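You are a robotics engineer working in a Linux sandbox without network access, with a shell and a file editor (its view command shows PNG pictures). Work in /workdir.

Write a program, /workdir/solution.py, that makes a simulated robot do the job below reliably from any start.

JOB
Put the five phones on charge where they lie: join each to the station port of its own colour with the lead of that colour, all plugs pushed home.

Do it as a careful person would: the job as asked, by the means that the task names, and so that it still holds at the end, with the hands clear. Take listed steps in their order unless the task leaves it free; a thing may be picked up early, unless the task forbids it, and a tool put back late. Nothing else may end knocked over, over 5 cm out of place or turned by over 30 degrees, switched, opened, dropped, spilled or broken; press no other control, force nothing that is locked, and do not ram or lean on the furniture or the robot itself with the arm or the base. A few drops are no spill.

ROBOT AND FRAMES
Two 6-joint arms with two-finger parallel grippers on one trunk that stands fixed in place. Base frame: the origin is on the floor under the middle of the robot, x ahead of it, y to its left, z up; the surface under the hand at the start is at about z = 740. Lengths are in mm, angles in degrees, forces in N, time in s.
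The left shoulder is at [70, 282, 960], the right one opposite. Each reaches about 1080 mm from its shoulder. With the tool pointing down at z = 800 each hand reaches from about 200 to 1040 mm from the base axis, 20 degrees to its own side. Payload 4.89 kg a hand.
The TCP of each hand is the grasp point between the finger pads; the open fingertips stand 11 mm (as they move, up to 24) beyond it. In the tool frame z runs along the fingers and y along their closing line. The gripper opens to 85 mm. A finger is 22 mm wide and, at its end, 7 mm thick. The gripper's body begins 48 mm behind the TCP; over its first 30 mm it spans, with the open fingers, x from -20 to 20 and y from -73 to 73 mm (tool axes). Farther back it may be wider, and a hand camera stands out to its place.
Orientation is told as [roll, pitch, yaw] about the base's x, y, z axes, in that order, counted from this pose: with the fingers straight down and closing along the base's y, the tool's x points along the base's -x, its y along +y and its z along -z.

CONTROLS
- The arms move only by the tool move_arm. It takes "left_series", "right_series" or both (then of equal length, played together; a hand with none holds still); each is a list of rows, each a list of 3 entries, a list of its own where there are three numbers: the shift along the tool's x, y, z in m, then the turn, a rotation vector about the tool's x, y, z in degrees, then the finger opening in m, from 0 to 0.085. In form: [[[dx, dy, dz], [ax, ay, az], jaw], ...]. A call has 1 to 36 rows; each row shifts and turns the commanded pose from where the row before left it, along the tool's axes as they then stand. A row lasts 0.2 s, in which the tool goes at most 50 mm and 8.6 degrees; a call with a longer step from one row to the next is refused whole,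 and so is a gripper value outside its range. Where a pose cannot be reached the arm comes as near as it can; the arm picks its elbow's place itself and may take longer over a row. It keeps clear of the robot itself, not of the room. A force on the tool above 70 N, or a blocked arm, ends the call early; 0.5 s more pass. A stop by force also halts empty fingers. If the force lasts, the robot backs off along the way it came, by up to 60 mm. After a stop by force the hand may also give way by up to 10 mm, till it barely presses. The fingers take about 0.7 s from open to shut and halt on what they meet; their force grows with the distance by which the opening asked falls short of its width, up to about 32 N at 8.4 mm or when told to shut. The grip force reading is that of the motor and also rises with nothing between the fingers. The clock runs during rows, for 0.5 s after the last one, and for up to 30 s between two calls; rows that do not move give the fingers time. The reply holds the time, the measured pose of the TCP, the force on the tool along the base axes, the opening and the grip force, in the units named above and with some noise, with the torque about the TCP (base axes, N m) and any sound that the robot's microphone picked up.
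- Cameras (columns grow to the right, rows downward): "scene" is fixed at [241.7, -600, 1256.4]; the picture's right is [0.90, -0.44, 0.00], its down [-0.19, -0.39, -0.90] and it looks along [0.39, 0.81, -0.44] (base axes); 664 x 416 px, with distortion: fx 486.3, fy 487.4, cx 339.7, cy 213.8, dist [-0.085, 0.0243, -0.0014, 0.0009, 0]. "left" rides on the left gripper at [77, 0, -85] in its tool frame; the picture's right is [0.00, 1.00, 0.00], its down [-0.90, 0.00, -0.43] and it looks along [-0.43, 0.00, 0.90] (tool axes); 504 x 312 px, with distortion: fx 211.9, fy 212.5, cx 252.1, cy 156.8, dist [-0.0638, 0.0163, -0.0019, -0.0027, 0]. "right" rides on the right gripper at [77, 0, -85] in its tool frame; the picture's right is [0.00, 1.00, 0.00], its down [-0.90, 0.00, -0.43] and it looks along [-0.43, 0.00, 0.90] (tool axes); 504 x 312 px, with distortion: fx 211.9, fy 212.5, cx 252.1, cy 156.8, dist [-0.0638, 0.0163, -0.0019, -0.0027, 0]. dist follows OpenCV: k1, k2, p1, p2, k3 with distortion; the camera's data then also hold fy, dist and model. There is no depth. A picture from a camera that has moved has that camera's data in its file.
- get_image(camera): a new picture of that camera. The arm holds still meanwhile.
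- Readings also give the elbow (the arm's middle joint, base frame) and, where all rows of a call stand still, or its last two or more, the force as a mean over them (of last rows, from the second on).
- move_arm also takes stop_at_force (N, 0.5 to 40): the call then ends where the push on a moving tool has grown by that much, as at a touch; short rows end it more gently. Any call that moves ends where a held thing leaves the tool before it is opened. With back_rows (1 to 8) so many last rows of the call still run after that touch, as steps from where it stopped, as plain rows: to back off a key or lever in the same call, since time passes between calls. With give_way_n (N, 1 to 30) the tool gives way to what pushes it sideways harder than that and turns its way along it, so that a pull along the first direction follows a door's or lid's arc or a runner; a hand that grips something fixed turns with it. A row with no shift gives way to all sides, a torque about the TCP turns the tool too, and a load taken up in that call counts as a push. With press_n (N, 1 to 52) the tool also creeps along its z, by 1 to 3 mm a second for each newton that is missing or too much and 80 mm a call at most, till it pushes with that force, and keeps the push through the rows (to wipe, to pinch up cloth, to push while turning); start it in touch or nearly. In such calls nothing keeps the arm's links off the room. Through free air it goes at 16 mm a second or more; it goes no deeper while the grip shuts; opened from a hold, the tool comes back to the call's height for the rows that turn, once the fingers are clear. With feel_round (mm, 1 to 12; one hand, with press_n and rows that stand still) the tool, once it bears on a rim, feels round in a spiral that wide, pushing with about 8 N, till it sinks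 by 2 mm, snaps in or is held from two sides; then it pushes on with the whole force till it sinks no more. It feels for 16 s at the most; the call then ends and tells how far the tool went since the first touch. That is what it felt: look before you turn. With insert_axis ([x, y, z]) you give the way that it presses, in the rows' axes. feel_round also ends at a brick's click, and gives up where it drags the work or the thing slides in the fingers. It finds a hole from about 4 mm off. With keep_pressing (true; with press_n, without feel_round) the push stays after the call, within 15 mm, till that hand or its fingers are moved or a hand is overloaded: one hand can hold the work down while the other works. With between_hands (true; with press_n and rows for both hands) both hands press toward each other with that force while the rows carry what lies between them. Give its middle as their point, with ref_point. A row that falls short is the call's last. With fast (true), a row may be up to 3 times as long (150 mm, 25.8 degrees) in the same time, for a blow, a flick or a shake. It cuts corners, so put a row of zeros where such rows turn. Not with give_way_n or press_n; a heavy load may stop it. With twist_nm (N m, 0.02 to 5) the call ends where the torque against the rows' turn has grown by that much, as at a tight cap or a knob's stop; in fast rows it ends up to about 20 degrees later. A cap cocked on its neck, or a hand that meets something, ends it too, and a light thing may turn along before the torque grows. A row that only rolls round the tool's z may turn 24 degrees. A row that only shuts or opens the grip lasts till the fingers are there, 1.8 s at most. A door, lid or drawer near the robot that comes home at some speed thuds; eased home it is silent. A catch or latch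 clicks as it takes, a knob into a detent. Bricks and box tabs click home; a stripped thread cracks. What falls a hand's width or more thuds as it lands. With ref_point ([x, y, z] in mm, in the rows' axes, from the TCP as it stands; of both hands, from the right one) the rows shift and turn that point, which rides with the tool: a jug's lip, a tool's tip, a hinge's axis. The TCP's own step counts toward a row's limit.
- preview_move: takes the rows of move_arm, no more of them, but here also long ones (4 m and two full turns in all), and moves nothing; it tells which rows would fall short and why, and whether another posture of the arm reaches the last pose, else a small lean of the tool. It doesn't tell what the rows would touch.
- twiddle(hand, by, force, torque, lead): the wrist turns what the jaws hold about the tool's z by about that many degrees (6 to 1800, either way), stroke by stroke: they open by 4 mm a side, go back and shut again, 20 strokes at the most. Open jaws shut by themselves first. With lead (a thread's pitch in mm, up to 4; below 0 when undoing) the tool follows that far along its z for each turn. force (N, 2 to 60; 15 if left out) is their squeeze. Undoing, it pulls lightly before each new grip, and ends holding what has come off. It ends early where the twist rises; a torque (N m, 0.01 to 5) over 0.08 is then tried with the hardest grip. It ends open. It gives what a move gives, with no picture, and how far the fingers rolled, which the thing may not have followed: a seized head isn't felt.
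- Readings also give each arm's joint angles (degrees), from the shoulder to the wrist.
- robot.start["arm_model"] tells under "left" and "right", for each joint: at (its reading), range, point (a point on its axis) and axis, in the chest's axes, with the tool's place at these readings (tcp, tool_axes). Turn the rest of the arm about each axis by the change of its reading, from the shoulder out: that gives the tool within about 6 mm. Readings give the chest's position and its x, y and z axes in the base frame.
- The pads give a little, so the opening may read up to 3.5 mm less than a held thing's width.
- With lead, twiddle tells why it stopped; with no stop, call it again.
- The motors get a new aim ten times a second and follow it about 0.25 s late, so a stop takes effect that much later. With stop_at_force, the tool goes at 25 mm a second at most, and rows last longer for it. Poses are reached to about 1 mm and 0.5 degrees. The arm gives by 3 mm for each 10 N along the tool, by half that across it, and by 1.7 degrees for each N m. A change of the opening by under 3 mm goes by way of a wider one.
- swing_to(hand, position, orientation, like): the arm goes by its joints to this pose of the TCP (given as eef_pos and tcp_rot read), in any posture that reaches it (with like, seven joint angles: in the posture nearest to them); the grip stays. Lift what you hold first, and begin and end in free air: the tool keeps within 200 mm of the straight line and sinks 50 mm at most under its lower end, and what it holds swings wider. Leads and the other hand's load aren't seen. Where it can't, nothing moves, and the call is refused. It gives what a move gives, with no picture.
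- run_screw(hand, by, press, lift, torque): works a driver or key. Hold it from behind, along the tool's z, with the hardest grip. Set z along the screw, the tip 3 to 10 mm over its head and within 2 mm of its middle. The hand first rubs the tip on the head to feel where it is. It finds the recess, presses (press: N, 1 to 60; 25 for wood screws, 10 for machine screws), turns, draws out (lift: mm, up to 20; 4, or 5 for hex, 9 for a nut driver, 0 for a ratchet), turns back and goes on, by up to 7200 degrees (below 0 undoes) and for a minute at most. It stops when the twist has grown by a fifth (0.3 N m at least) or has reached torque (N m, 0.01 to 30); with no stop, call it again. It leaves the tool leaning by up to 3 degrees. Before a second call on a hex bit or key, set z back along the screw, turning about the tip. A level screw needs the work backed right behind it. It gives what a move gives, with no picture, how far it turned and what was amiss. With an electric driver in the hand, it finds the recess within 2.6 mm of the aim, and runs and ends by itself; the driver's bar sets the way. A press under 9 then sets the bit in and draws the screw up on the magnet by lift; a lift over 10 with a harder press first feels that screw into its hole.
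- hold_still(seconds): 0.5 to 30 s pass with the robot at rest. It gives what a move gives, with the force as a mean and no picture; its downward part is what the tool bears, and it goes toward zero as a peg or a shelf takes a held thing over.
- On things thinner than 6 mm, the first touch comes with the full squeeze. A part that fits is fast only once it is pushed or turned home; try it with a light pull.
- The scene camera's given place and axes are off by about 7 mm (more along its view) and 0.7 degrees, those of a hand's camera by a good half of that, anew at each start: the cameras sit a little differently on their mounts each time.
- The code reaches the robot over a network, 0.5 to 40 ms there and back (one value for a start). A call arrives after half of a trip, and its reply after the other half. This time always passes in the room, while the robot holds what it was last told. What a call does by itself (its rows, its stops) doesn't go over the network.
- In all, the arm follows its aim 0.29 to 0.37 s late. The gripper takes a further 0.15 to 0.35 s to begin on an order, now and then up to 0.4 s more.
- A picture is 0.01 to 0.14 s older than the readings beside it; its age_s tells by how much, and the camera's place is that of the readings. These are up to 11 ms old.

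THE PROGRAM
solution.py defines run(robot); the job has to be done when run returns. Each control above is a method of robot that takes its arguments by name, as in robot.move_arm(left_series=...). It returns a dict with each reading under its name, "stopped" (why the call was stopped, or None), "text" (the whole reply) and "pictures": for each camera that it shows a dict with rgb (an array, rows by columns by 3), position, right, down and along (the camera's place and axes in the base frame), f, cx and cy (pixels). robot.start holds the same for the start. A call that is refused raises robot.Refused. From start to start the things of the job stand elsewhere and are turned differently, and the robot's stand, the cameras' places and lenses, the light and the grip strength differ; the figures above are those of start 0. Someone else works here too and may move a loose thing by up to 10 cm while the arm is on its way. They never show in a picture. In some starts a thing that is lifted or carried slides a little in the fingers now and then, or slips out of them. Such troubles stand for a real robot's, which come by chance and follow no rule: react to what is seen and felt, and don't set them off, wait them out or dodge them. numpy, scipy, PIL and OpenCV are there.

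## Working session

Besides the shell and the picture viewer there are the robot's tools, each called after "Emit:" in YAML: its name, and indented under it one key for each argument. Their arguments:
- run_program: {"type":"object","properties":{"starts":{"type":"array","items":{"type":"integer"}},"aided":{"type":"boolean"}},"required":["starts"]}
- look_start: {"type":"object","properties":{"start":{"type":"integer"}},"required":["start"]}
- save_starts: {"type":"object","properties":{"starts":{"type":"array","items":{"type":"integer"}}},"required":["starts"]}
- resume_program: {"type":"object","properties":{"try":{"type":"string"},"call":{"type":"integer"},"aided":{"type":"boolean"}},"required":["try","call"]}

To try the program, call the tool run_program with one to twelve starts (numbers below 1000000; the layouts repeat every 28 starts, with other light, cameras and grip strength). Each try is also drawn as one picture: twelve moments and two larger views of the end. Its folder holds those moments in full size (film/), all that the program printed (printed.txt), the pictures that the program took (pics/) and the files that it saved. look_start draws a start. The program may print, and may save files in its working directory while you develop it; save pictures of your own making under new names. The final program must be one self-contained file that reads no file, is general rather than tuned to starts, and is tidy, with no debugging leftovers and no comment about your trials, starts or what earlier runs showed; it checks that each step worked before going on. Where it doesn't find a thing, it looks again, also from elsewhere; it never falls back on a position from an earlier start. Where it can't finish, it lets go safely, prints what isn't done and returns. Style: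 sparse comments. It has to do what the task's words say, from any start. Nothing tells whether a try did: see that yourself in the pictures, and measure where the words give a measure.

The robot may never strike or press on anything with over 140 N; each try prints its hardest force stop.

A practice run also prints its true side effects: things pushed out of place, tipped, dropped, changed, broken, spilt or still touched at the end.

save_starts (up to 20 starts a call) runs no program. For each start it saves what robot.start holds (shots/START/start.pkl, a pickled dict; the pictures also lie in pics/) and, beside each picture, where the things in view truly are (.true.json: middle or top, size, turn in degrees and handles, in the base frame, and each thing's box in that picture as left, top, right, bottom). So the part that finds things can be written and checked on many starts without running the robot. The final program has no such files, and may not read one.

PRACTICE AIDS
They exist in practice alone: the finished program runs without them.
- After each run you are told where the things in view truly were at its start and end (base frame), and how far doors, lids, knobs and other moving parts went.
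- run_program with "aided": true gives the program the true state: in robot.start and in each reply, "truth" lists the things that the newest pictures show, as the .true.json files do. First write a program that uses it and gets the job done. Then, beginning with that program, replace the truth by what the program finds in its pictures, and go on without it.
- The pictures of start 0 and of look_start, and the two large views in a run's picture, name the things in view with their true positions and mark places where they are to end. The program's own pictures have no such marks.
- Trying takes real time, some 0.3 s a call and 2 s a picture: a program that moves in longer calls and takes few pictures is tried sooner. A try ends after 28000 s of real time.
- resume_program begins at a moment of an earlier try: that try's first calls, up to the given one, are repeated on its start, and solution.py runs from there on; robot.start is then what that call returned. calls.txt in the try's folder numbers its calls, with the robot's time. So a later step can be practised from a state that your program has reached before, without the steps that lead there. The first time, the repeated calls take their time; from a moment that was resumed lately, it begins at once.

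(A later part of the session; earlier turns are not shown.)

```bash
cd /workdir; ls; wc -l src/*; cat build.py; cat src/a_head.py src/dbg.py
```

```text
base0.py
brief.sh
build.py
colstat.py
geo0.py
m1.pkl
mont.py
pics
runs
shots
shots.py
show.py
solution.py
src
start0
t1.py
t2.py
t3.py
v
  212 src/a_head.py
  159 src/b_plug.py
  134 src/c_arm.py
  121 src/d_survey.py
   13 src/dbg.py
  109 src/e_grasp.py
  485 src/f_job.py
  383 src/old_job.py
   71 src/x1.py
   25 src/x2.py
   41 src/x3.py
 1753 total
import sys
parts=['a_head','dbg','b_plug','c_arm','d_survey']+sys.argv[1:]
open('solution.py','w').write(''.join(open(f'src/{p}.py').read() for p in parts))
"""Puts five phones on charge: each lead goes from the station port to the phone of its colour."""
import cv2
import numpy as np
from scipy import ndimage
from scipy.optimize import least_squares
from scipy.spatial import cKDTree
from scipy.spatial.transform import Rotation

HANDS = ("left", "right")
HUES = {"red": (-2, 13), "orange": (25.5, 12), "yellow": (50, 13), "green": (141, 24), "blue": (222, 18)}
TABLE_Z = 740.0
UP = np.array([0.0, 0.0, 1.0])

# The station, in mm: colour plates with their slots, and the phones on top.
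PLATE_SIZE = (38.0, 30.5)
PHONE_WIDTH, PHONE_THICKNESS, PHONE_OVERHANG = 76.0, 14.0, 10.0
SLOT_RISE = {"wide": 32.0, "small": 69.0}
SLOT_SIZE = {"wide": (15.3, 7.7), "small": (11.7, 5.5)}


def turn(axes, degrees):
    return Rotation.from_euler(axes, degrees, degrees=True).as_matrix()


def tool_axes(yaw=0.0, lean=0.0, roll=0.0):
    """Fingers down, leaning forward by lean and sideways by roll, then turned by yaw."""
    return turn("yxz", [-lean, roll, yaw]) @ np.diag([-1.0, 1.0, -1.0])


def yaw_of(axes):
    return float(np.degrees(np.arctan2(-axes[0, 1], axes[1, 1])))


def wrap(degrees):
    return (degrees + 180.0) % 360.0 - 180.0


def norm(vector):
    return float(np.linalg.norm(vector))


class Camera:
    """What is learnt about a hand camera: its white point and the error of its mount."""

    def __init__(self):
        self.white = None
        self.mount = np.zeros(6)


class View:
    """One picture with its geometry and a soft mask for each colour."""

    def __init__(self, picture, camera):
        self.picture, self.camera = picture, camera
        self.rgb = np.asarray(picture["rgb"], np.float32)
        left, _, right = np.linalg.svd(np.array([picture[k] for k in ("right", "down", "along")], float).T)
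        self.given_axes = left @ right
        self.given_origin = np.array(picture["position"], float)
        self.masks = {}
        self.hsv = None
        self.remount(camera.mount)

    def remount(self, mount):
        self.origin = self.given_origin + self.given_axes @ mount[:3]
        self.axes = self.given_axes @ Rotation.from_rotvec(np.radians(mount[3:6])).as_matrix()

    def project(self, points):
        p = self.picture
        local = (np.asarray(points, float) - self.origin) @ self.axes
        depth = np.maximum(local[..., 2], 1.0)
        x, y = np.clip(local[..., 0] / depth, -3, 3), np.clip(local[..., 1] / depth, -3, 3)
        k1, k2, p1, p2, k3 = p.get("dist", np.zeros(5))
        r = x * x + y * y
        u = x * k + 2 * p1 * x * y + p2 * (r + 2 * x * x)
        v = y * k + p1 * (r + 2 * y * y) + 2 * p2 * x * y
        return np.stack([u * p["f"] + p["cx"], v * p.get("fy", p["f"]) + p["cy"]], -1)

    def ray(self, pixel):
        p = self.picture
        matrix = np.array([[p["f"], 0, p["cx"]], [0, p.get("fy", p["f"]), p["cy"]], [0, 0, 1.0]])
        flat = cv2.undistortPoints(np.array([[pixel]], float), matrix, np.array(p.get("dist", np.zeros(5)), float))
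        way = self.axes @ np.append(flat[0, 0], 1.0)
        return way / norm(way)

    def at_height(self, pixel, z):
        way = self.ray(pixel)
        return self.origin + way * (z - self.origin[2]) / way[2]

    def shows(self, points, margin=4):
        uv = self.project(points)
        height, width = self.rgb.shape[:2]
        return ((uv >= margin) & (uv <= np.array([width, height]) - 1 - margin)).all(-1)

    def sample(self, image, points, border=0.0):
        uv = self.project(points).astype(np.float32)
        return cv2.remap(image, uv[..., 0], uv[..., 1], cv2.INTER_LINEAR, borderValue=border)

    def balanced(self):
        if self.hsv is None:
            self.hsv = cv2.cvtColor((self.rgb / self.camera.white).astype(np.float32), cv2.COLOR_RGB2HSV)
        return self.hsv

    def mask(self, colour):
        if colour not in self.masks:
            hue, saturation, value = cv2.split(self.balanced())
            middle, spread = HUES[colour]
            gate = np.clip((spread + 2 - np.abs(wrap(hue - middle))) / 4, 0, 1)
            strength = saturation * value / np.maximum(value, 55.0)
            self.masks[colour] = (gate * np.clip((strength - 0.14) / 0.36, 0, 1)).astype(np.float32)
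        return self.masks[colour]

    def chroma(self, colour):
        """How much of the colour each pixel holds; unlike the mask, it blends evenly across edges."""
        tint = cv2.cvtColor(np.float32([[[HUES[colour][0] % 360, 1, 1]]]), cv2.COLOR_HSV2RGB)[0, 0]
        return (self.rgb @ ((tint - tint.mean()) / self.camera.white)).astype(np.float32)

    def footprint(self, point, way):
        """Millimetres along way that one pixel covers at point."""
        return 1.0 / max(norm(self.project(point + way) - self.project(point)), 1e-3)


def plane_grid(middle, across, up, half, step):
    a, b = (np.arange(-round(h / step), round(h / step) + 1) * step for h in half)
    return middle + a[None, :, None] * across + b[:, None, None] * up


def box_image(size, half, step, radius=0.0):
    a, b = (np.abs(np.arange(-round(h / step), round(h / step) + 1) * step) for h in half)
    da, db = a[None] - size[0] / 2 + radius, b[:, None] - size[1] / 2 + radius
    distance = np.hypot(np.maximum(da, 0), np.maximum(db, 0)) + np.minimum(np.maximum(da, db), 0) - radius
    return np.clip(0.5 - distance / step, 0, 1).astype(np.float32)


def measure_white(view):
    """The table's colour, scaled to unit brightness; it stands for white in all colour tests."""
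    points = plane_grid(np.array([560.0, view.origin[1] / 2, TABLE_Z]), np.eye(3)[0], np.eye(3)[1], (110, 200), 5)
    colour = np.median(view.sample(view.rgb, points)[view.shows(points)], axis=0)
    return colour / colour.mean()


def find_plates(views):
    """Rough places of the colour plates: the upright plane on which most of them look right."""
    step, half = 2.0, (PLATE_SIZE[0] / 2 + 8, PLATE_SIZE[1] / 2 + 6)
    inside = box_image(PLATE_SIZE, half, step)
    template = inside / inside.sum() - (1 - inside) / (1 - inside).sum()
    best_total, best = 0.0, {}
    for x in np.arange(560.0, 1040.0, 4.0):
        grid = plane_grid(np.array([x, 100.0, TABLE_Z + SLOT_RISE["wide"]]), np.eye(3)[1], UP, (600, half[1]), step)
        found = {}
        for view in views:
            uv = view.project(grid).astype(np.float32)
            for colour in HUES:
                strip = cv2.remap(view.mask(colour), uv[..., 0], uv[..., 1], cv2.INTER_LINEAR)
                scores = cv2.matchTemplate(strip, template, cv2.TM_CCORR)[0]
                k = int(scores.argmax())
                if scores[k] > found.get(colour, (0.45,))[0]:
                    found[colour] = (scores[k], grid[template.shape[0] // 2, k + template.shape[1] // 2])
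        total = sum(score for score, _ in found.values())
        if total > best_total:
            best_total, best = total, {colour: place for colour, (_, place) in found.items()}
    return best


def find_slot(view, colour, kind, guess, across, search):
    """The pixel of a slot's middle, sought within search (sideways, upright) of guess, or None."""
    step = 0.25
    if kind == "wide":
        half = (PLATE_SIZE[0] / 2 + 3, PLATE_SIZE[1] / 2 + 3)
        template = box_image(PLATE_SIZE, half, step, 4.0) - box_image(SLOT_SIZE[kind], half, step)
    else:
        half = (SLOT_SIZE[kind][0] / 2 + 7, SLOT_SIZE[kind][1] / 2 + 2.5)
        template = 1 - box_image(SLOT_SIZE[kind], half, step)
    blur = np.array([view.footprint(guess, UP), view.footprint(guess, across)])
    if blur.max() > (3.0 if kind == "wide" else 1.9):
        return None
    template = ndimage.gaussian_filter(template, 0.7 * blur / step, mode="nearest")
    grid = plane_grid(guess, across, UP, np.add(half, search), step)
    scores = cv2.matchTemplate(view.sample(view.chroma(colour), grid), template, cv2.TM_CCOEFF_NORMED)
    row, column = np.unravel_index(np.argmax(scores), scores.shape)
    if not (0 < row < scores.shape[0] - 1 and 0 < column < scores.shape[1] - 1):
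        return None
    if scores[row, column] < (0.85 if kind == "wide" else 0.8):
        return None
    point = grid[row + template.shape[0] // 2, column + template.shape[1] // 2].copy()
    for way, (a, b, c) in ((UP, scores[row - 1:row + 2, column]), (across, scores[row, column - 1:column + 2])):
        point += way * step * 0.5 * (a - c) / min(a - 2 * b + c, -1e-9)
    if not view.shows(np.array([point - across * half[0], point + across * half[0]]), 2).all():
        return None
    return view.project(point)


def adjust(camera, sightings, guesses):
    """Solves for the camera's mount error and the slots' places from (view, key, pixel) sightings."""
    keys = sorted({key for _, key, _ in sightings})
    views = {view: [(keys.index(k), pixel) for v, k, pixel in sightings if v is view] for view, _, _ in sightings}
    start = np.array([guesses[key] for key in keys])
    heights = np.array([TABLE_Z + SLOT_RISE[kind] for _, kind in keys])

    def errors(values):
        points = values[6:].reshape(-1, 3)
        parts = [values[:6] / np.array([4, 4, 4, 0.5, 0.5, 0.5]), (points - start).ravel() / 40,
                 (points[:, 2] - heights) / 0.25]
        for view, seen in views.items():
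            view.remount(values[:6])
            parts.append((view.project(points[[k for k, _ in seen]]) - [pixel for _, pixel in seen]).ravel() / 0.15)
        return np.concatenate(parts)

    fit = least_squares(errors, np.append(camera.mount, start), loss="soft_l1", f_scale=2.0)
    camera.mount = fit.x[:6]
    misfit = errors(fit.x)[-2 * len(sightings):] * 0.15
    return dict(zip(keys, fit.x[6:].reshape(-1, 3))), float(np.sqrt(np.mean(misfit ** 2)))


import pickle, time
np.set_printoptions(precision=2, suppress=True, linewidth=170)
SHOTS = []
def log(*a): print(*a)
KNOWN = ('clock', 'left_', 'right_', 'chest', 'left joints', 'right joints', 'stopped')
def extra(reply): return ' | '.join(l for l in reply['text'].split('\n') if not l.startswith(KNOWN))
def record(arm, picture):
    SHOTS.append(dict(side=arm.side, picture=dict(picture, rgb=cv2.imencode('.png', np.asarray(picture['rgb']))[1]), position=arm.position, axes=arm.axes, width=arm.width, mount=arm.camera.mount.copy(), white=arm.camera.white, clock=arm.reply['clock']))
    log('  shot', len(SHOTS) - 1, arm.side)
def dump(**k):
    pickle.dump(dict(shots=SHOTS, **k), open('shots.pkl', 'wb'))
```

```bash
cd /workdir; cat src/b_plug.py src/c_arm.py
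```

```text
class Shape:
    """A plug about the middle of its body: x to the nose, y across, z through its thickness."""

    def __init__(self, length, width, thickness, nose, nose_width, nose_thickness):
        self.length, self.width, self.thickness, self.nose = length, width, thickness, nose
        self.tip = length / 2 + nose
        signs = np.array([[a, b, c] for a in (-1, 1) for b in (-1, 1) for c in (-1, 1)], float)
        core = signs * (np.array([length, width, thickness]) / 2 - 1.3)
        bulges = np.vstack([np.eye(3), (1 - np.eye(3)) * 0.707]) * 1.3
        self.body = (core[:, None] + signs[:, None] * bulges).reshape(-1, 3)
        self.metal = signs * [nose / 2, nose_width / 2, nose_thickness / 2] + [self.tip - nose / 2, 0, 0]
        ring = np.array([[0, np.cos(a), np.sin(a)] for a in np.arange(10) * np.pi / 5])
        self.collar = np.vstack([ring * 2.5 - [length / 2, 0, 0], ring * 2.4 - [length / 2 + 10, 0, 0]])
        self.tail = np.vstack([ring * 3.5 - [length / 2 + 10, 0, 0], ring * 9 - [length / 2 + 22, 0, 0]])


SHAPES = {"wide": Shape(25.0, 15.6, 8.3, 9.5, 12.0, 4.5), "small": Shape(21.0, 12.0, 8.3, 7.0, 8.4, 2.6)}
OTHER_END = {"wide": "small", "small": "wide"}
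COLOUR_BLEED = 0.4


class Plug:
    def __init__(self, colour, kind, middle, axes, misfit=0.0):
        self.colour, self.kind, self.shape = colour, kind, SHAPES[kind]
        self.middle, self.axes, self.misfit = np.array(middle, float), axes, misfit

    @property
    def heading(self):
        return float(np.degrees(np.arctan2(self.axes[1, 0], self.axes[0, 0])))

    @property
    def pitch(self):
        return float(np.degrees(np.arcsin(np.clip(self.axes[2, 0], -1, 1))))

    @property
    def roll(self):
        return float(wrap(2 * np.degrees(np.arctan2(self.axes[2, 1], self.axes[2, 2]))) / 2)

    def points(self, local):
        return self.middle + np.asarray(local, float) @ self.axes.T

    def shifted(self, change):
        """The plug moved along and turned about its own axes."""
        axes = self.axes @ Rotation.from_rotvec(np.radians(change[3:6])).as_matrix()
        return Plug(self.colour, self.kind, self.points(change[:3]), axes)
    def __repr__(self):  #DBG
        return f"<{self.colour} {self.kind} {self.middle.round(1)} h{self.heading:.1f} p{self.pitch:.1f} r{self.roll:.1f} m{self.misfit:.3f}>"  #DBG


def outline_distance(corners, pixels):
    """Signed distance of pixels from the convex outline of the projected corners."""
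    hull = corners[cv2.convexHull(corners.astype(np.float32), returnPoints=False)[:, 0]]
    edges = np.roll(hull, -1, 0) - hull
    normals = edges[:, ::-1] * [1, -1] / np.maximum(np.linalg.norm(edges, axis=1, keepdims=True), 1e-9)
    return (pixels @ normals.T - (hull * normals).sum(1)).max(1)


def silhouette(view, plug, pixels):
    shape = plug.shape
    distance = np.minimum(*(outline_distance(view.project(plug.points(part)), pixels)
                            for part in (shape.body, shape.collar)))
    if (view.origin - plug.middle) @ plug.axes[:, 0] > shape.length / 2:
        distance = np.maximum(distance, -outline_distance(view.project(plug.points(shape.metal)), pixels))
    return distance


def evidence(view, plug, reach):
    """The pixels round a plug that tell of its outline, with their mask values and weights."""
    shape = plug.shape
    uv = view.project(plug.points(np.vstack([shape.body, shape.collar])))
    pad = reach * view.picture["f"] / norm(plug.middle - view.origin) + 1.5
    low = np.maximum(uv.min(0) - pad, 0).astype(int)
    high = np.minimum(uv.max(0) + pad + 1, view.rgb.shape[1::-1]).astype(int)
    if (high - low < 4).any():
        return None
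    stride = 1 + int((high - low).max() // 70)
    rows, columns = (a.ravel() for a in np.mgrid[low[1]:high[1]:stride, low[0]:high[0]:stride])
    pixels = np.stack([columns, rows], -1).astype(float)
    distance = silhouette(view, plug, pixels)
    keep = (distance < pad) & ((outline_distance(view.project(plug.points(shape.tail)), pixels) > 0) | (distance < 0))
    rows, columns = rows[keep], columns[keep]
    others = sum(view.mask(colour)[rows, columns] for colour in HUES if colour != plug.colour)
    return pixels[keep], view.mask(plug.colour)[rows, columns], np.clip(1 - 1.5 * others, 0.25, 1)


def fit_plug(views, guess, freedom, softness=(1.2, 0.5)):
    """Fits the plug's outline to the views. freedom: how far each of its six coordinates may stray."""
    freedom = np.array(freedom, float)
    free = np.flatnonzero(freedom)
    values, plug = np.zeros(len(free) + 1), guess

    def posed(values):
        change = np.zeros(6)
        change[free] = values[:-1]
        return guess.shifted(change)

    for soft in softness:
        data = [(view, found) for view in views for found in [evidence(view, plug, 3 * soft + 1)] if found]
        if not data:
            return None

        def errors(values):
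            trial = posed(values)
            parts = [values / np.append(freedom[free], 0.15) * 0.5]
            for view, (pixels, seen, weights) in data:
                distance = silhouette(view, trial, pixels) - COLOUR_BLEED - values[-1]
                parts.append((0.5 - 0.5 * np.tanh(distance / (2 * soft * 0.7)) - seen) * weights)
            return np.concatenate(parts)

        def slopes(values):
            here = errors(values)
            return np.stack([(errors(values + step) - here) / 0.02 for step in np.eye(len(values)) * 0.02], 1)

        values = least_squares(errors, values, slopes, loss="soft_l1", f_scale=0.3, max_nfev=14, ftol=1e-4).x
        plug = posed(values)
    area = sum((silhouette(view, plug, found[0]) < 0).sum() for view, found in data)
    plug.misfit = float((errors(values)[len(values):] ** 2).sum() / max(area, 1))
    return plug


def lying(colour, kind, place, heading):
    return Plug(colour, kind, [place[0], place[1], TABLE_Z + SHAPES[kind].thickness / 2], turn("z", heading))


FLAT = (10, 10, 0, 0, 0, 30)
LOOSE = (5, 5, 1.5, 5, 3, 15)


def find_plugs(view, colour, middle, half, hidden):
    """The plugs of this colour that lie on the table round middle, by kind."""
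    grid = plane_grid(np.array([middle[0], middle[1], TABLE_Z + 5]), np.eye(3)[0], np.eye(3)[1], half, 1.0)
    mask = view.sample(view.mask(colour), grid) > 0.45
    mask[mask] = ~hidden(view, grid[mask])
    depth = cv2.distanceTransform(mask.astype(np.uint8), cv2.DIST_L2, 5)
    labels, count = ndimage.label(depth >= 4.0)
    found, ring = {}, np.arange(0, 360, 20.0)
    for label in range(1, count + 1):
        core = labels == label
        if core.sum() < 12 or depth[core].max() > 16:
            continue
        place = np.average(grid[core], 0, depth[core] - 3.8)
        heading = ring[np.argmin([rough_score(view, lying(colour, "small", place, trial)) for trial in ring])]
        fits = [fit_plug([view], lying(colour, kind, place, heading + back), FLAT) for kind in SHAPES for back in (0, 180)]
        fits = [plug for plug in fits if plug is not None and view.shows(plug.points(plug.shape.body), 1).all()]
        best = min(fits, key=lambda plug: plug.misfit, default=None)
        log("    spot", best, [round(p.misfit, 3) for p in fits])  #DBG
        if best is not None and best.misfit < (found[best.kind].misfit if best.kind in found else 0.16):
            found[best.kind] = best
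    return found


def rough_score(view, plug):
    found = evidence(view, plug, 3.0)
    if found is None:
        return 9.0
    inside = silhouette(view, plug, found[0]) < 0
    return float(((inside - found[1]) ** 2 * found[2]).sum() / max(inside.sum(), 1))


CAMERA_PLACE, CAMERA_WAY = np.array([77.0, 0.0, -85.0]), np.array([-0.43, 0.0, 0.903])
WRIST_OFFSET = 134.0


def fingertip_reach(opening):
    return float(np.interp(opening, [0, 15, 30, 50, 70, 85], [24.0, 24.0, 23.5, 21.0, 16.5, 11.0]))


def gripper_points(opening):
    """Points on the outside of fingers, links, palm and camera, in the tool frame."""
    half, tip = opening / 2, fingertip_reach(opening)
    points = []
    for rise in np.arange(0.0, 112.0, 4.0):
        depth = np.interp(rise, [35, 40, 56, 61, 96, 100], [11, 13.5, 13.5, 19.5, 19.5, 38])
        side = np.interp(rise, [0, 6, 9, 34, 40, 87, 100], [half + 7, half + 7, half + 11, half + 11, half + 20, 61 + half / 4, 55])
        points += [[x, sign * y, tip - rise] for x in (-depth, 0, depth) for sign in (-1, 1)
                   for y in np.linspace(half, side, 2 + int((side - half) // 8))]
    points += [[x, y, -77] for x in (-55, -42, 60, 80, 102) for y in (-18, 0, 18)]
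    return np.array(points)


def between(first, second, share):
    """A pose on the way from one to the other; the wrist turns through its middle, not through its end stop."""
    swivel = yaw_of(second[1]) - yaw_of(first[1])
    rest = Rotation.from_matrix((turn("z", swivel) @ first[1]).T @ second[1]).as_rotvec()
    axes = turn("z", share * swivel) @ first[1] @ Rotation.from_rotvec(share * rest).as_matrix()
    return first[0] + share * (second[0] - first[0]), axes


class Arm:
    """One hand, moved by poses in the base frame (mm)."""

    def __init__(self, robot, side):
        self.robot, self.side, self.camera = robot, side, Camera()
        self.sign = 1 if side == "left" else -1
        self.shoulder = np.array(robot.start["arm_model"][side]["point"][0][:2], float)
        self.snaps = self.pops = 0
        self.read(robot.start)
        self.jaw = 85.0
        self.aim, self.aim_axes, self.doubt = self.position, self.axes, 0.1

    def read(self, reply):
        self.reply, self.stopped = reply, reply.get("stopped")
        self.position = np.array(reply[self.side + "_eef_pos"], float)
        self.axes = turn("xyz", reply[self.side + "_tcp_rot"]) @ tool_axes()
        self.force = np.array(reply.get(self.side + "_mean force") or reply[self.side + "_force"], float)
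        self.width = float(reply[self.side + "_width"])
        heard = " ".join(line for line in reply["text"].splitlines() if line.startswith("heard"))
        self.snaps += heard.count("snap")
        self.pops += heard.count("pop")

    def can_turn(self, place, yaw):
        """Whether the wrist's last joint allows this yaw over this place."""
        x, y = place[:2] - self.shoulder
        bearing = np.degrees(np.arctan2(y, x) + self.sign * np.arcsin(min(1.0, WRIST_OFFSET / np.hypot(x, y))))
        return abs(yaw) < 176 and abs(yaw - bearing) < 166

    def play(self, rows, **options):
        """Runs rows and keeps track of the commanded pose, from which the next rows count."""
        self.read(self.robot.move_arm(**{self.side + "_series": rows}, **options))
        log("  %s %d rows %s -> %s %s F%s w%.1f t%.1f %s %s" % (self.side[0], len(rows), {k: v for k, v in options.items() if k != "insert_axis"} or "", self.position, self.reply[self.side + "_tcp_rot"], self.force, self.width, self.reply["clock"], (self.stopped or "")[:75], extra(self.reply)))  #DBG
        if self.stopped or "press_n" in options or "give_way_n" in options:
            self.aim, self.aim_axes, self.doubt = self.position, self.axes, 3.0
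            return
        for shift, twist, _ in rows:
            self.aim = self.aim + self.aim_axes @ shift * 1000
            self.aim_axes = self.aim_axes @ Rotation.from_rotvec(twist, degrees=True).as_matrix()
        if norm(self.position - self.aim) > 8:
            self.doubt = 9.0
        elif norm(self.force) > 2.5:
            return
        gain = self.doubt / (self.doubt + 1)
        self.aim = self.aim + gain * (self.position - self.aim)
        error = Rotation.from_matrix(self.aim_axes.T @ self.axes).as_rotvec()
        self.aim_axes = self.aim_axes @ Rotation.from_rotvec(gain * error).as_matrix()
        self.doubt = gain + 0.02

    def still(self, count):
        return [[[0.0] * 3, [0.0] * 3, self.jaw / 1000] for _ in range(count)]

    def rows_through(self, poses, step):
        rows, now = [], (self.aim, self.aim_axes)
        for position, axes in poses:
            start, goal = now, (np.array(position, float), now[1] if axes is None else axes)
            angle = 4 * norm(Rotation.from_matrix(start[1].T @ between(start, goal, 0.25)[1]).as_rotvec(degrees=True))
            count = int(np.ceil(max(norm(goal[0] - start[0]) / step, angle / min(7.5, 0.4 * step + 2), 1e-6)))
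            for k in range(count):
                then = between(start, goal, (k + 1) / count)
                twist = Rotation.from_matrix(now[1].T @ then[1]).as_rotvec(degrees=True)
                rows.append([(now[1].T @ (then[0] - now[0]) / 1000).tolist(), twist.tolist(), self.jaw / 1000])
                now = then
        return rows

    def follow(self, poses, jaw=None, step=40.0, rest=0, **options):
        """Goes through (position, axes) poses in straight lines; says whether nothing stopped it."""
        if jaw is not None:
            self.jaw = float(jaw)
        rows = self.rows_through(poses, step) + self.still(rest)
        for k in range(0, len(rows), 36):
            self.play(rows[k:k + 36], **options)
            if self.stopped:
                return False
        return True

    def move(self, position, axes=None, **options):
        return self.follow([(position, axes)], **options)

    def glide(self, position, axes):
        """Starts and ends softly, so that a hanging lead does not swing."""
        start = (self.aim, self.aim_axes)
        count = int(max(14, norm(position - self.aim) / 20, abs(yaw_of(axes) - yaw_of(self.aim_axes)) / 4.5))
        shares = 0.5 - 0.5 * np.cos(np.linspace(0, np.pi, count + 1)[1:])
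        return self.follow([between(start, (position, axes), share) for share in shares])

    def grip(self, jaw, rest=3):
        self.jaw = float(jaw)
        self.play(self.still(rest))

    def press(self, way, newtons, seconds, **options):
        way = (self.aim_axes.T @ way).tolist()
        self.play(self.still(round(seconds / 0.2)), press_n=newtons, insert_axis=way, **options)

    def look(self):
        picture = self.robot.get_image(camera=self.side)["pictures"][self.side]
        record(self, picture)  #DBG
        return View(picture, self.camera)


def viewpoint(target, distance, yaw=0.0, lean=0.0, roll=0.0):
    """The hand's pose from which its camera looks straight at target."""
    axes = tool_axes(yaw, lean, roll)
    return target - axes @ (CAMERA_WAY * distance + CAMERA_PLACE), axes
```

```bash
cd /workdir; cat src/d_survey.py src/e_grasp.py
```

```text
class Station:
    """The ten slots by (colour, kind of plug), and the room that the station takes."""

    def __init__(self, slots):
        self.slots, self.seated = dict(slots), set()
        ports = np.array([place for (_, kind), place in slots.items() if kind == "wide"])
        self.middle = ports.mean(0)
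        slope = np.polyfit(ports[:, 1], ports[:, 0], 1)[0] if len(ports) > 1 else 0.0
        self.heading = -float(np.degrees(np.arctan(slope)))
        self.axes = turn("z", self.heading)
        self.inward, self.across = self.axes[:, 0], self.axes[:, 1]

    def local(self, points):
        return (points - self.middle) @ self.axes

    def at(self, x, y, height=0.0):
        return self.middle + self.axes @ [x, y, TABLE_Z + height - self.middle[2]]

    def standing_out(self, key):
        """How far a phone lies out from the stop behind it."""
        return max(0.0, -PHONE_OVERHANG - self.local(self.slots[key])[0]) if key[1] == "small" else 0.0

    def among_loops(self, place):
        """Whether cables that arch down from the phones may pass over this place."""
        return self.local(place)[0] > -185 and any(
            kind == "small" and abs((place - self.slots[colour, kind]) @ self.across) < 220 for colour, kind in self.seated)

    def seated_plug(self, key):
        return Plug(*key, self.slots[key] - self.inward * SHAPES[key[1]].length / 2, self.axes)

    def boxes(self):
        sides = [self.local(place)[1] for place in self.slots.values()]
        top = SLOT_RISE["small"] - SLOT_RISE["wide"] - PHONE_THICKNESS / 2
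        boxes = [([0, min(sides) - 45, -50], [200, max(sides) + 70, top])]
        for key, place in self.slots.items():
            x, y, z = self.local(place)
            if key[1] == "small":
                for back, half in ((0, PHONE_WIDTH / 2 - 5), (4, PHONE_WIDTH / 2)):
                    boxes.append(([x + back, y - half, top], [200, y + half, top + PHONE_THICKNESS]))
            if key in self.seated:
                shape = SHAPES[key[1]]
                boxes.append(([x - shape.length - 1, y - shape.width / 2, z - 4.5], [x, y + shape.width / 2, z + 4.5]))
                boxes.append(([x - shape.length - 14, y - 3, z - 3], [x, y + 3, z + 3]))
        return np.array(boxes, float)

    def clearance(self, points):
        boxes, local = self.boxes(), self.local(points).reshape(-1, 1, 3)
        outside = np.maximum(boxes[:, 0] - local, local - boxes[:, 1])
        return float((np.linalg.norm(np.maximum(outside, 0), axis=-1) + np.minimum(outside.max(-1), 0)).min())

    def hides(self, view, points):
        """Which points the station, a phone or a seated plug covers in this view, or lie among the things beside it."""
        start, local = self.local(view.origin), self.local(points)
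        ways = local - start
        ways = np.where(np.abs(ways) < 1e-6, 1e-6, ways).astype(np.float32)
        hidden = (local[..., 0] > -190) & (local[..., 1] < self.boxes()[0, 0, 1] - 85)
        for low, high in (self.boxes() + [[-2.5], [2.5]] - start).astype(np.float32):
            first, second = low / ways, high / ways
            enter, leave = np.minimum(first, second).max(-1), np.maximum(first, second).min(-1)
            hidden |= (enter < leave) & (enter < 1) & (leave > 0)
        return hidden


def sight_slots(views, guesses, across, search):
    sightings = []
    for view in views:
        view.remount(view.camera.mount)
        for key, guess in guesses.items():
            pixel = find_slot(view, *key, guess, across, search) if view.shows(guess) else None
            if pixel is not None:
                sightings.append((view, key, pixel))
    return sightings


def find_phone(views, colour, middle, across):
    """The place of a phone's slot, sought along the row of phones through middle."""
    grid = plane_grid(middle, across, UP, (420, 20), 1.0)
    found = []
    for view in views:
        band = view.sample(view.mask(colour), grid)
        scores = cv2.matchTemplate(band, np.full((11, 67), 1 / 737, np.float32), cv2.TM_CCORR)
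        row, column = np.unravel_index(np.argmax(scores), scores.shape)
        if scores[row, column] > 0.6:
            pixel = find_slot(view, colour, "small", grid[row + 5, column + 33], across, (24, 7))
            if pixel is not None:
                found.append(view.at_height(pixel, middle[2]))
    return np.median(found, axis=0) if found else None


def survey(arm, plates, span):
    """Pictures this span of the station from several sides; gives the slots' places and trues the camera."""
    x, z = np.mean(list(plates.values()), axis=0)[[0, 2]]
    stops = [(0, -25, 28, 0), (0.05, 0, 44, 0), (0.4, 0, 30, 30), (0.5, 0, 8, 0), (0.6, 0, 30, -30),
             (0.95, 0, 44, 0), (1, 25, 28, 0)]
    views = []
    for share, yaw, lean, roll in stops if arm.side == "right" else stops[::-1]:
        target = np.array([x, span[0] + share * (span[1] - span[0]), z + 28])
        arm.move(*viewpoint(target, 205, yaw, lean, roll), rest=1)
        views.append(arm.look())
    across = np.eye(3)[1]
    guesses = {(colour, "wide"): place for colour, place in plates.items()}
    sightings = sight_slots(views, guesses, across, (14, 10))
    if len(sightings) < 8:
        return {}
    found, _ = adjust(arm.camera, sightings, guesses)
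    guesses.update(found)
    for view in views:
        view.remount(arm.camera.mount)
    ends = np.mean(list(found.values()), axis=0) + [-PHONE_OVERHANG, 0, SLOT_RISE["small"] - SLOT_RISE["wide"]]
    for colour in HUES:
        place = find_phone(views, colour, ends, across)
        if place is not None:
            guesses[colour, "small"] = place
    sightings = sight_slots(views, guesses, across, (4, 4))
    found, error = adjust(arm.camera, sightings, guesses)
    counts = {key: sum(k == key for _, k, _ in sightings) for key in found}
    log(arm.side, "mount", arm.camera.mount, "rms %.3f" % error)  #DBG
    for key in found: log("    slot", key, found[key], counts[key])  #DBG
    return {key: (place, counts[key]) for key, place in found.items() if counts[key] >= 2 and error < 0.5}


FINGER_HALF, FINGER_THICKNESS, FINGER_REACH = 11.0, 7.0, 24.0
GRIP_BEHIND = {"wide": 8.0, "small": 3.5}
GRIP_LEANS = {"wide": (10, 15), "small": (4, 10, 15)}


class Grasp:
    """A way to take a plug: lean of the tool, how far the fingers stay behind the body's front, room beside it."""

    def __init__(self, plug, lean, behind, room, reverse=False, fit_to_insert=False):
        self.plug, self.options = plug, (lean, behind, room, reverse, fit_to_insert)
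        self.fit_to_insert = fit_to_insert
        roll = np.radians(plug.roll)
        self.span = plug.shape.width * abs(np.cos(roll)) + plug.shape.thickness * abs(np.sin(roll))
        self.opening = self.span + 2 * room
        self.axes = tool_axes(plug.heading + 180 * reverse, lean)
        self.flat = turn("z", plug.heading)
        corners = np.array([[x, 0, FINGER_REACH] for x in (-FINGER_HALF, FINGER_HALF)]) @ self.axes.T
        ahead = corners @ self.flat[:, 0]
        front = plug.shape.length / 2 * np.cos(np.radians(plug.pitch)) - behind
        self.stretch = (front - np.ptp(ahead), front)
        self.position = plug.middle + self.flat[:, 0] * (front - ahead.max())
        self.position[2] = max(TABLE_Z + 0.8, plug.middle[2] - 5) - corners[:, 2].min()

    def renewed(self, plug):
        return Grasp(plug, *self.options)

    def above(self, distance):
        return self.position - self.axes[:, 2] * distance

    def clearance(self, station):
        points = gripper_points(self.opening) @ self.axes.T
        return min(station.clearance(self.above(distance) + points) for distance in (0, 12, 24, 36))

    def clutter(self, view, station):
        """Area (mm2) of lead that lies where the fingers go down and shut, in a view from straight above."""
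        plug = self.plug
        along = np.arange(self.stretch[0] - 1.5, self.stretch[1] + 1.5, 0.5)
        side = np.arange(-self.opening / 2 - FINGER_THICKNESS - 0.5, self.opening / 2 + FINGER_THICKNESS + 0.6, 0.5)
        grid = plug.middle + along[:, None, None] * self.flat[:, 0] + side[None, :, None] * self.flat[:, 1]
        foreign = sum(view.sample(view.mask(colour), grid) for colour in HUES if colour != plug.colour)
        own = view.sample(view.mask(plug.colour), grid) * (np.abs(side) > self.span / 2 + 2.5)
        return float((((foreign + own) > 0.6) & ~station.hides(view, grid)).sum() * 0.25)


def plan_grasp(arm, plug, view, station):
    """The best grasp and the clutter in its way. One that is not fit to insert only serves to lay the plug better."""
    choices = []
    for reverse in (False, True):
        if not arm.can_turn(plug.middle, wrap(plug.heading + 180 * reverse)):
            continue
        for room in (4.5, 2.5):
            for lean in () if reverse else GRIP_LEANS[plug.kind]:
                for more in (0, 3):
                    grasp = Grasp(plug, lean, GRIP_BEHIND[plug.kind] + more, room, fit_to_insert=True)
                    choices.append((0.1 * lean + 0.3 * more + (room < 4), grasp))
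            for lean in (0, 15, 30, 42, -15):
                for behind in (2, -8, 10, 16, plug.shape.length + 1):
                    cost = 14 + 0.1 * abs(lean) + 0.35 * abs(behind - 2) + (room < 4) + 2 * reverse
                    choices.append((cost, Grasp(plug, lean, behind, room, reverse)))
    best = (np.inf, None, 0.0)
    for cost, grasp in sorted(choices, key=lambda choice: choice[0]):
        if cost >= best[0]:
            break
        clutter = grasp.clutter(view, station)
        if cost + 1.5 * clutter < best[0] and grasp.clearance(station) > 2.0:
            best = (cost + 1.5 * clutter, grasp, clutter)
    return best[1:]


def lies_flat(plug):
    rise = plug.middle[2] - TABLE_Z - plug.shape.thickness / 2
    return abs(rise) < 1.5 and abs(plug.pitch) < 5.5 and abs(plug.roll) < 15


def seating_gap(view, home):
    """How far a plug stands out from its seated place, or None if it is not in its slot."""
    trials = [home.shifted([-gap, 0, 0, 0, 0, 0]) for gap in range(0, 42, 3)]
    plug = fit_plug([view], min(trials, key=lambda trial: rough_score(view, trial)), (5, 2, 0, 0, 0, 0))
    if plug is None:
        return None
    shape = plug.shape
    top = plane_grid(plug.points([0, 0, shape.thickness / 2]), plug.axes[:, 0], plug.axes[:, 1],
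                     (shape.length / 2 - 2, shape.width / 2 - 1.5), 0.5)
    offset = (plug.middle - home.middle) @ home.axes
    log("    gap", home.colour, home.kind, offset, "%.2f" % view.sample(view.mask(plug.colour), top).mean(), "%.3f" % plug.misfit)  #DBG
    return -offset[0] if view.sample(view.mask(plug.colour), top).mean() > 0.75 and abs(offset[1]) < 3.5 else None


class Hold:
    """A plug's pose in the tool frame; it is sound if known well enough to find a slot."""

    def __init__(self, arm, plug, sound):
        self.arm, self.key, self.shape, self.sound = arm, (plug.colour, plug.kind), plug.shape, sound
        self.middle, self.axes = arm.axes.T @ (plug.middle - arm.position), arm.axes.T @ plug.axes
        self.table_axes, self.table_heading, self.width = arm.axes, plug.heading, arm.width
        self.forward = abs(wrap(yaw_of(arm.axes) - plug.heading)) < 90

    def plug(self):
        return Plug(*self.key, self.arm.position + self.arm.axes @ self.middle, self.arm.axes @ self.axes)

    def pose(self, middle, heading):
        """The hand's pose that brings the plug there, leaning as it did at the table."""
        axes = turn("z", heading - self.table_heading) @ self.table_axes
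        return middle - axes @ self.middle, axes

    def lost(self):
        return self.arm.width < self.width - 2.5 or self.arm.width < 1.5
```

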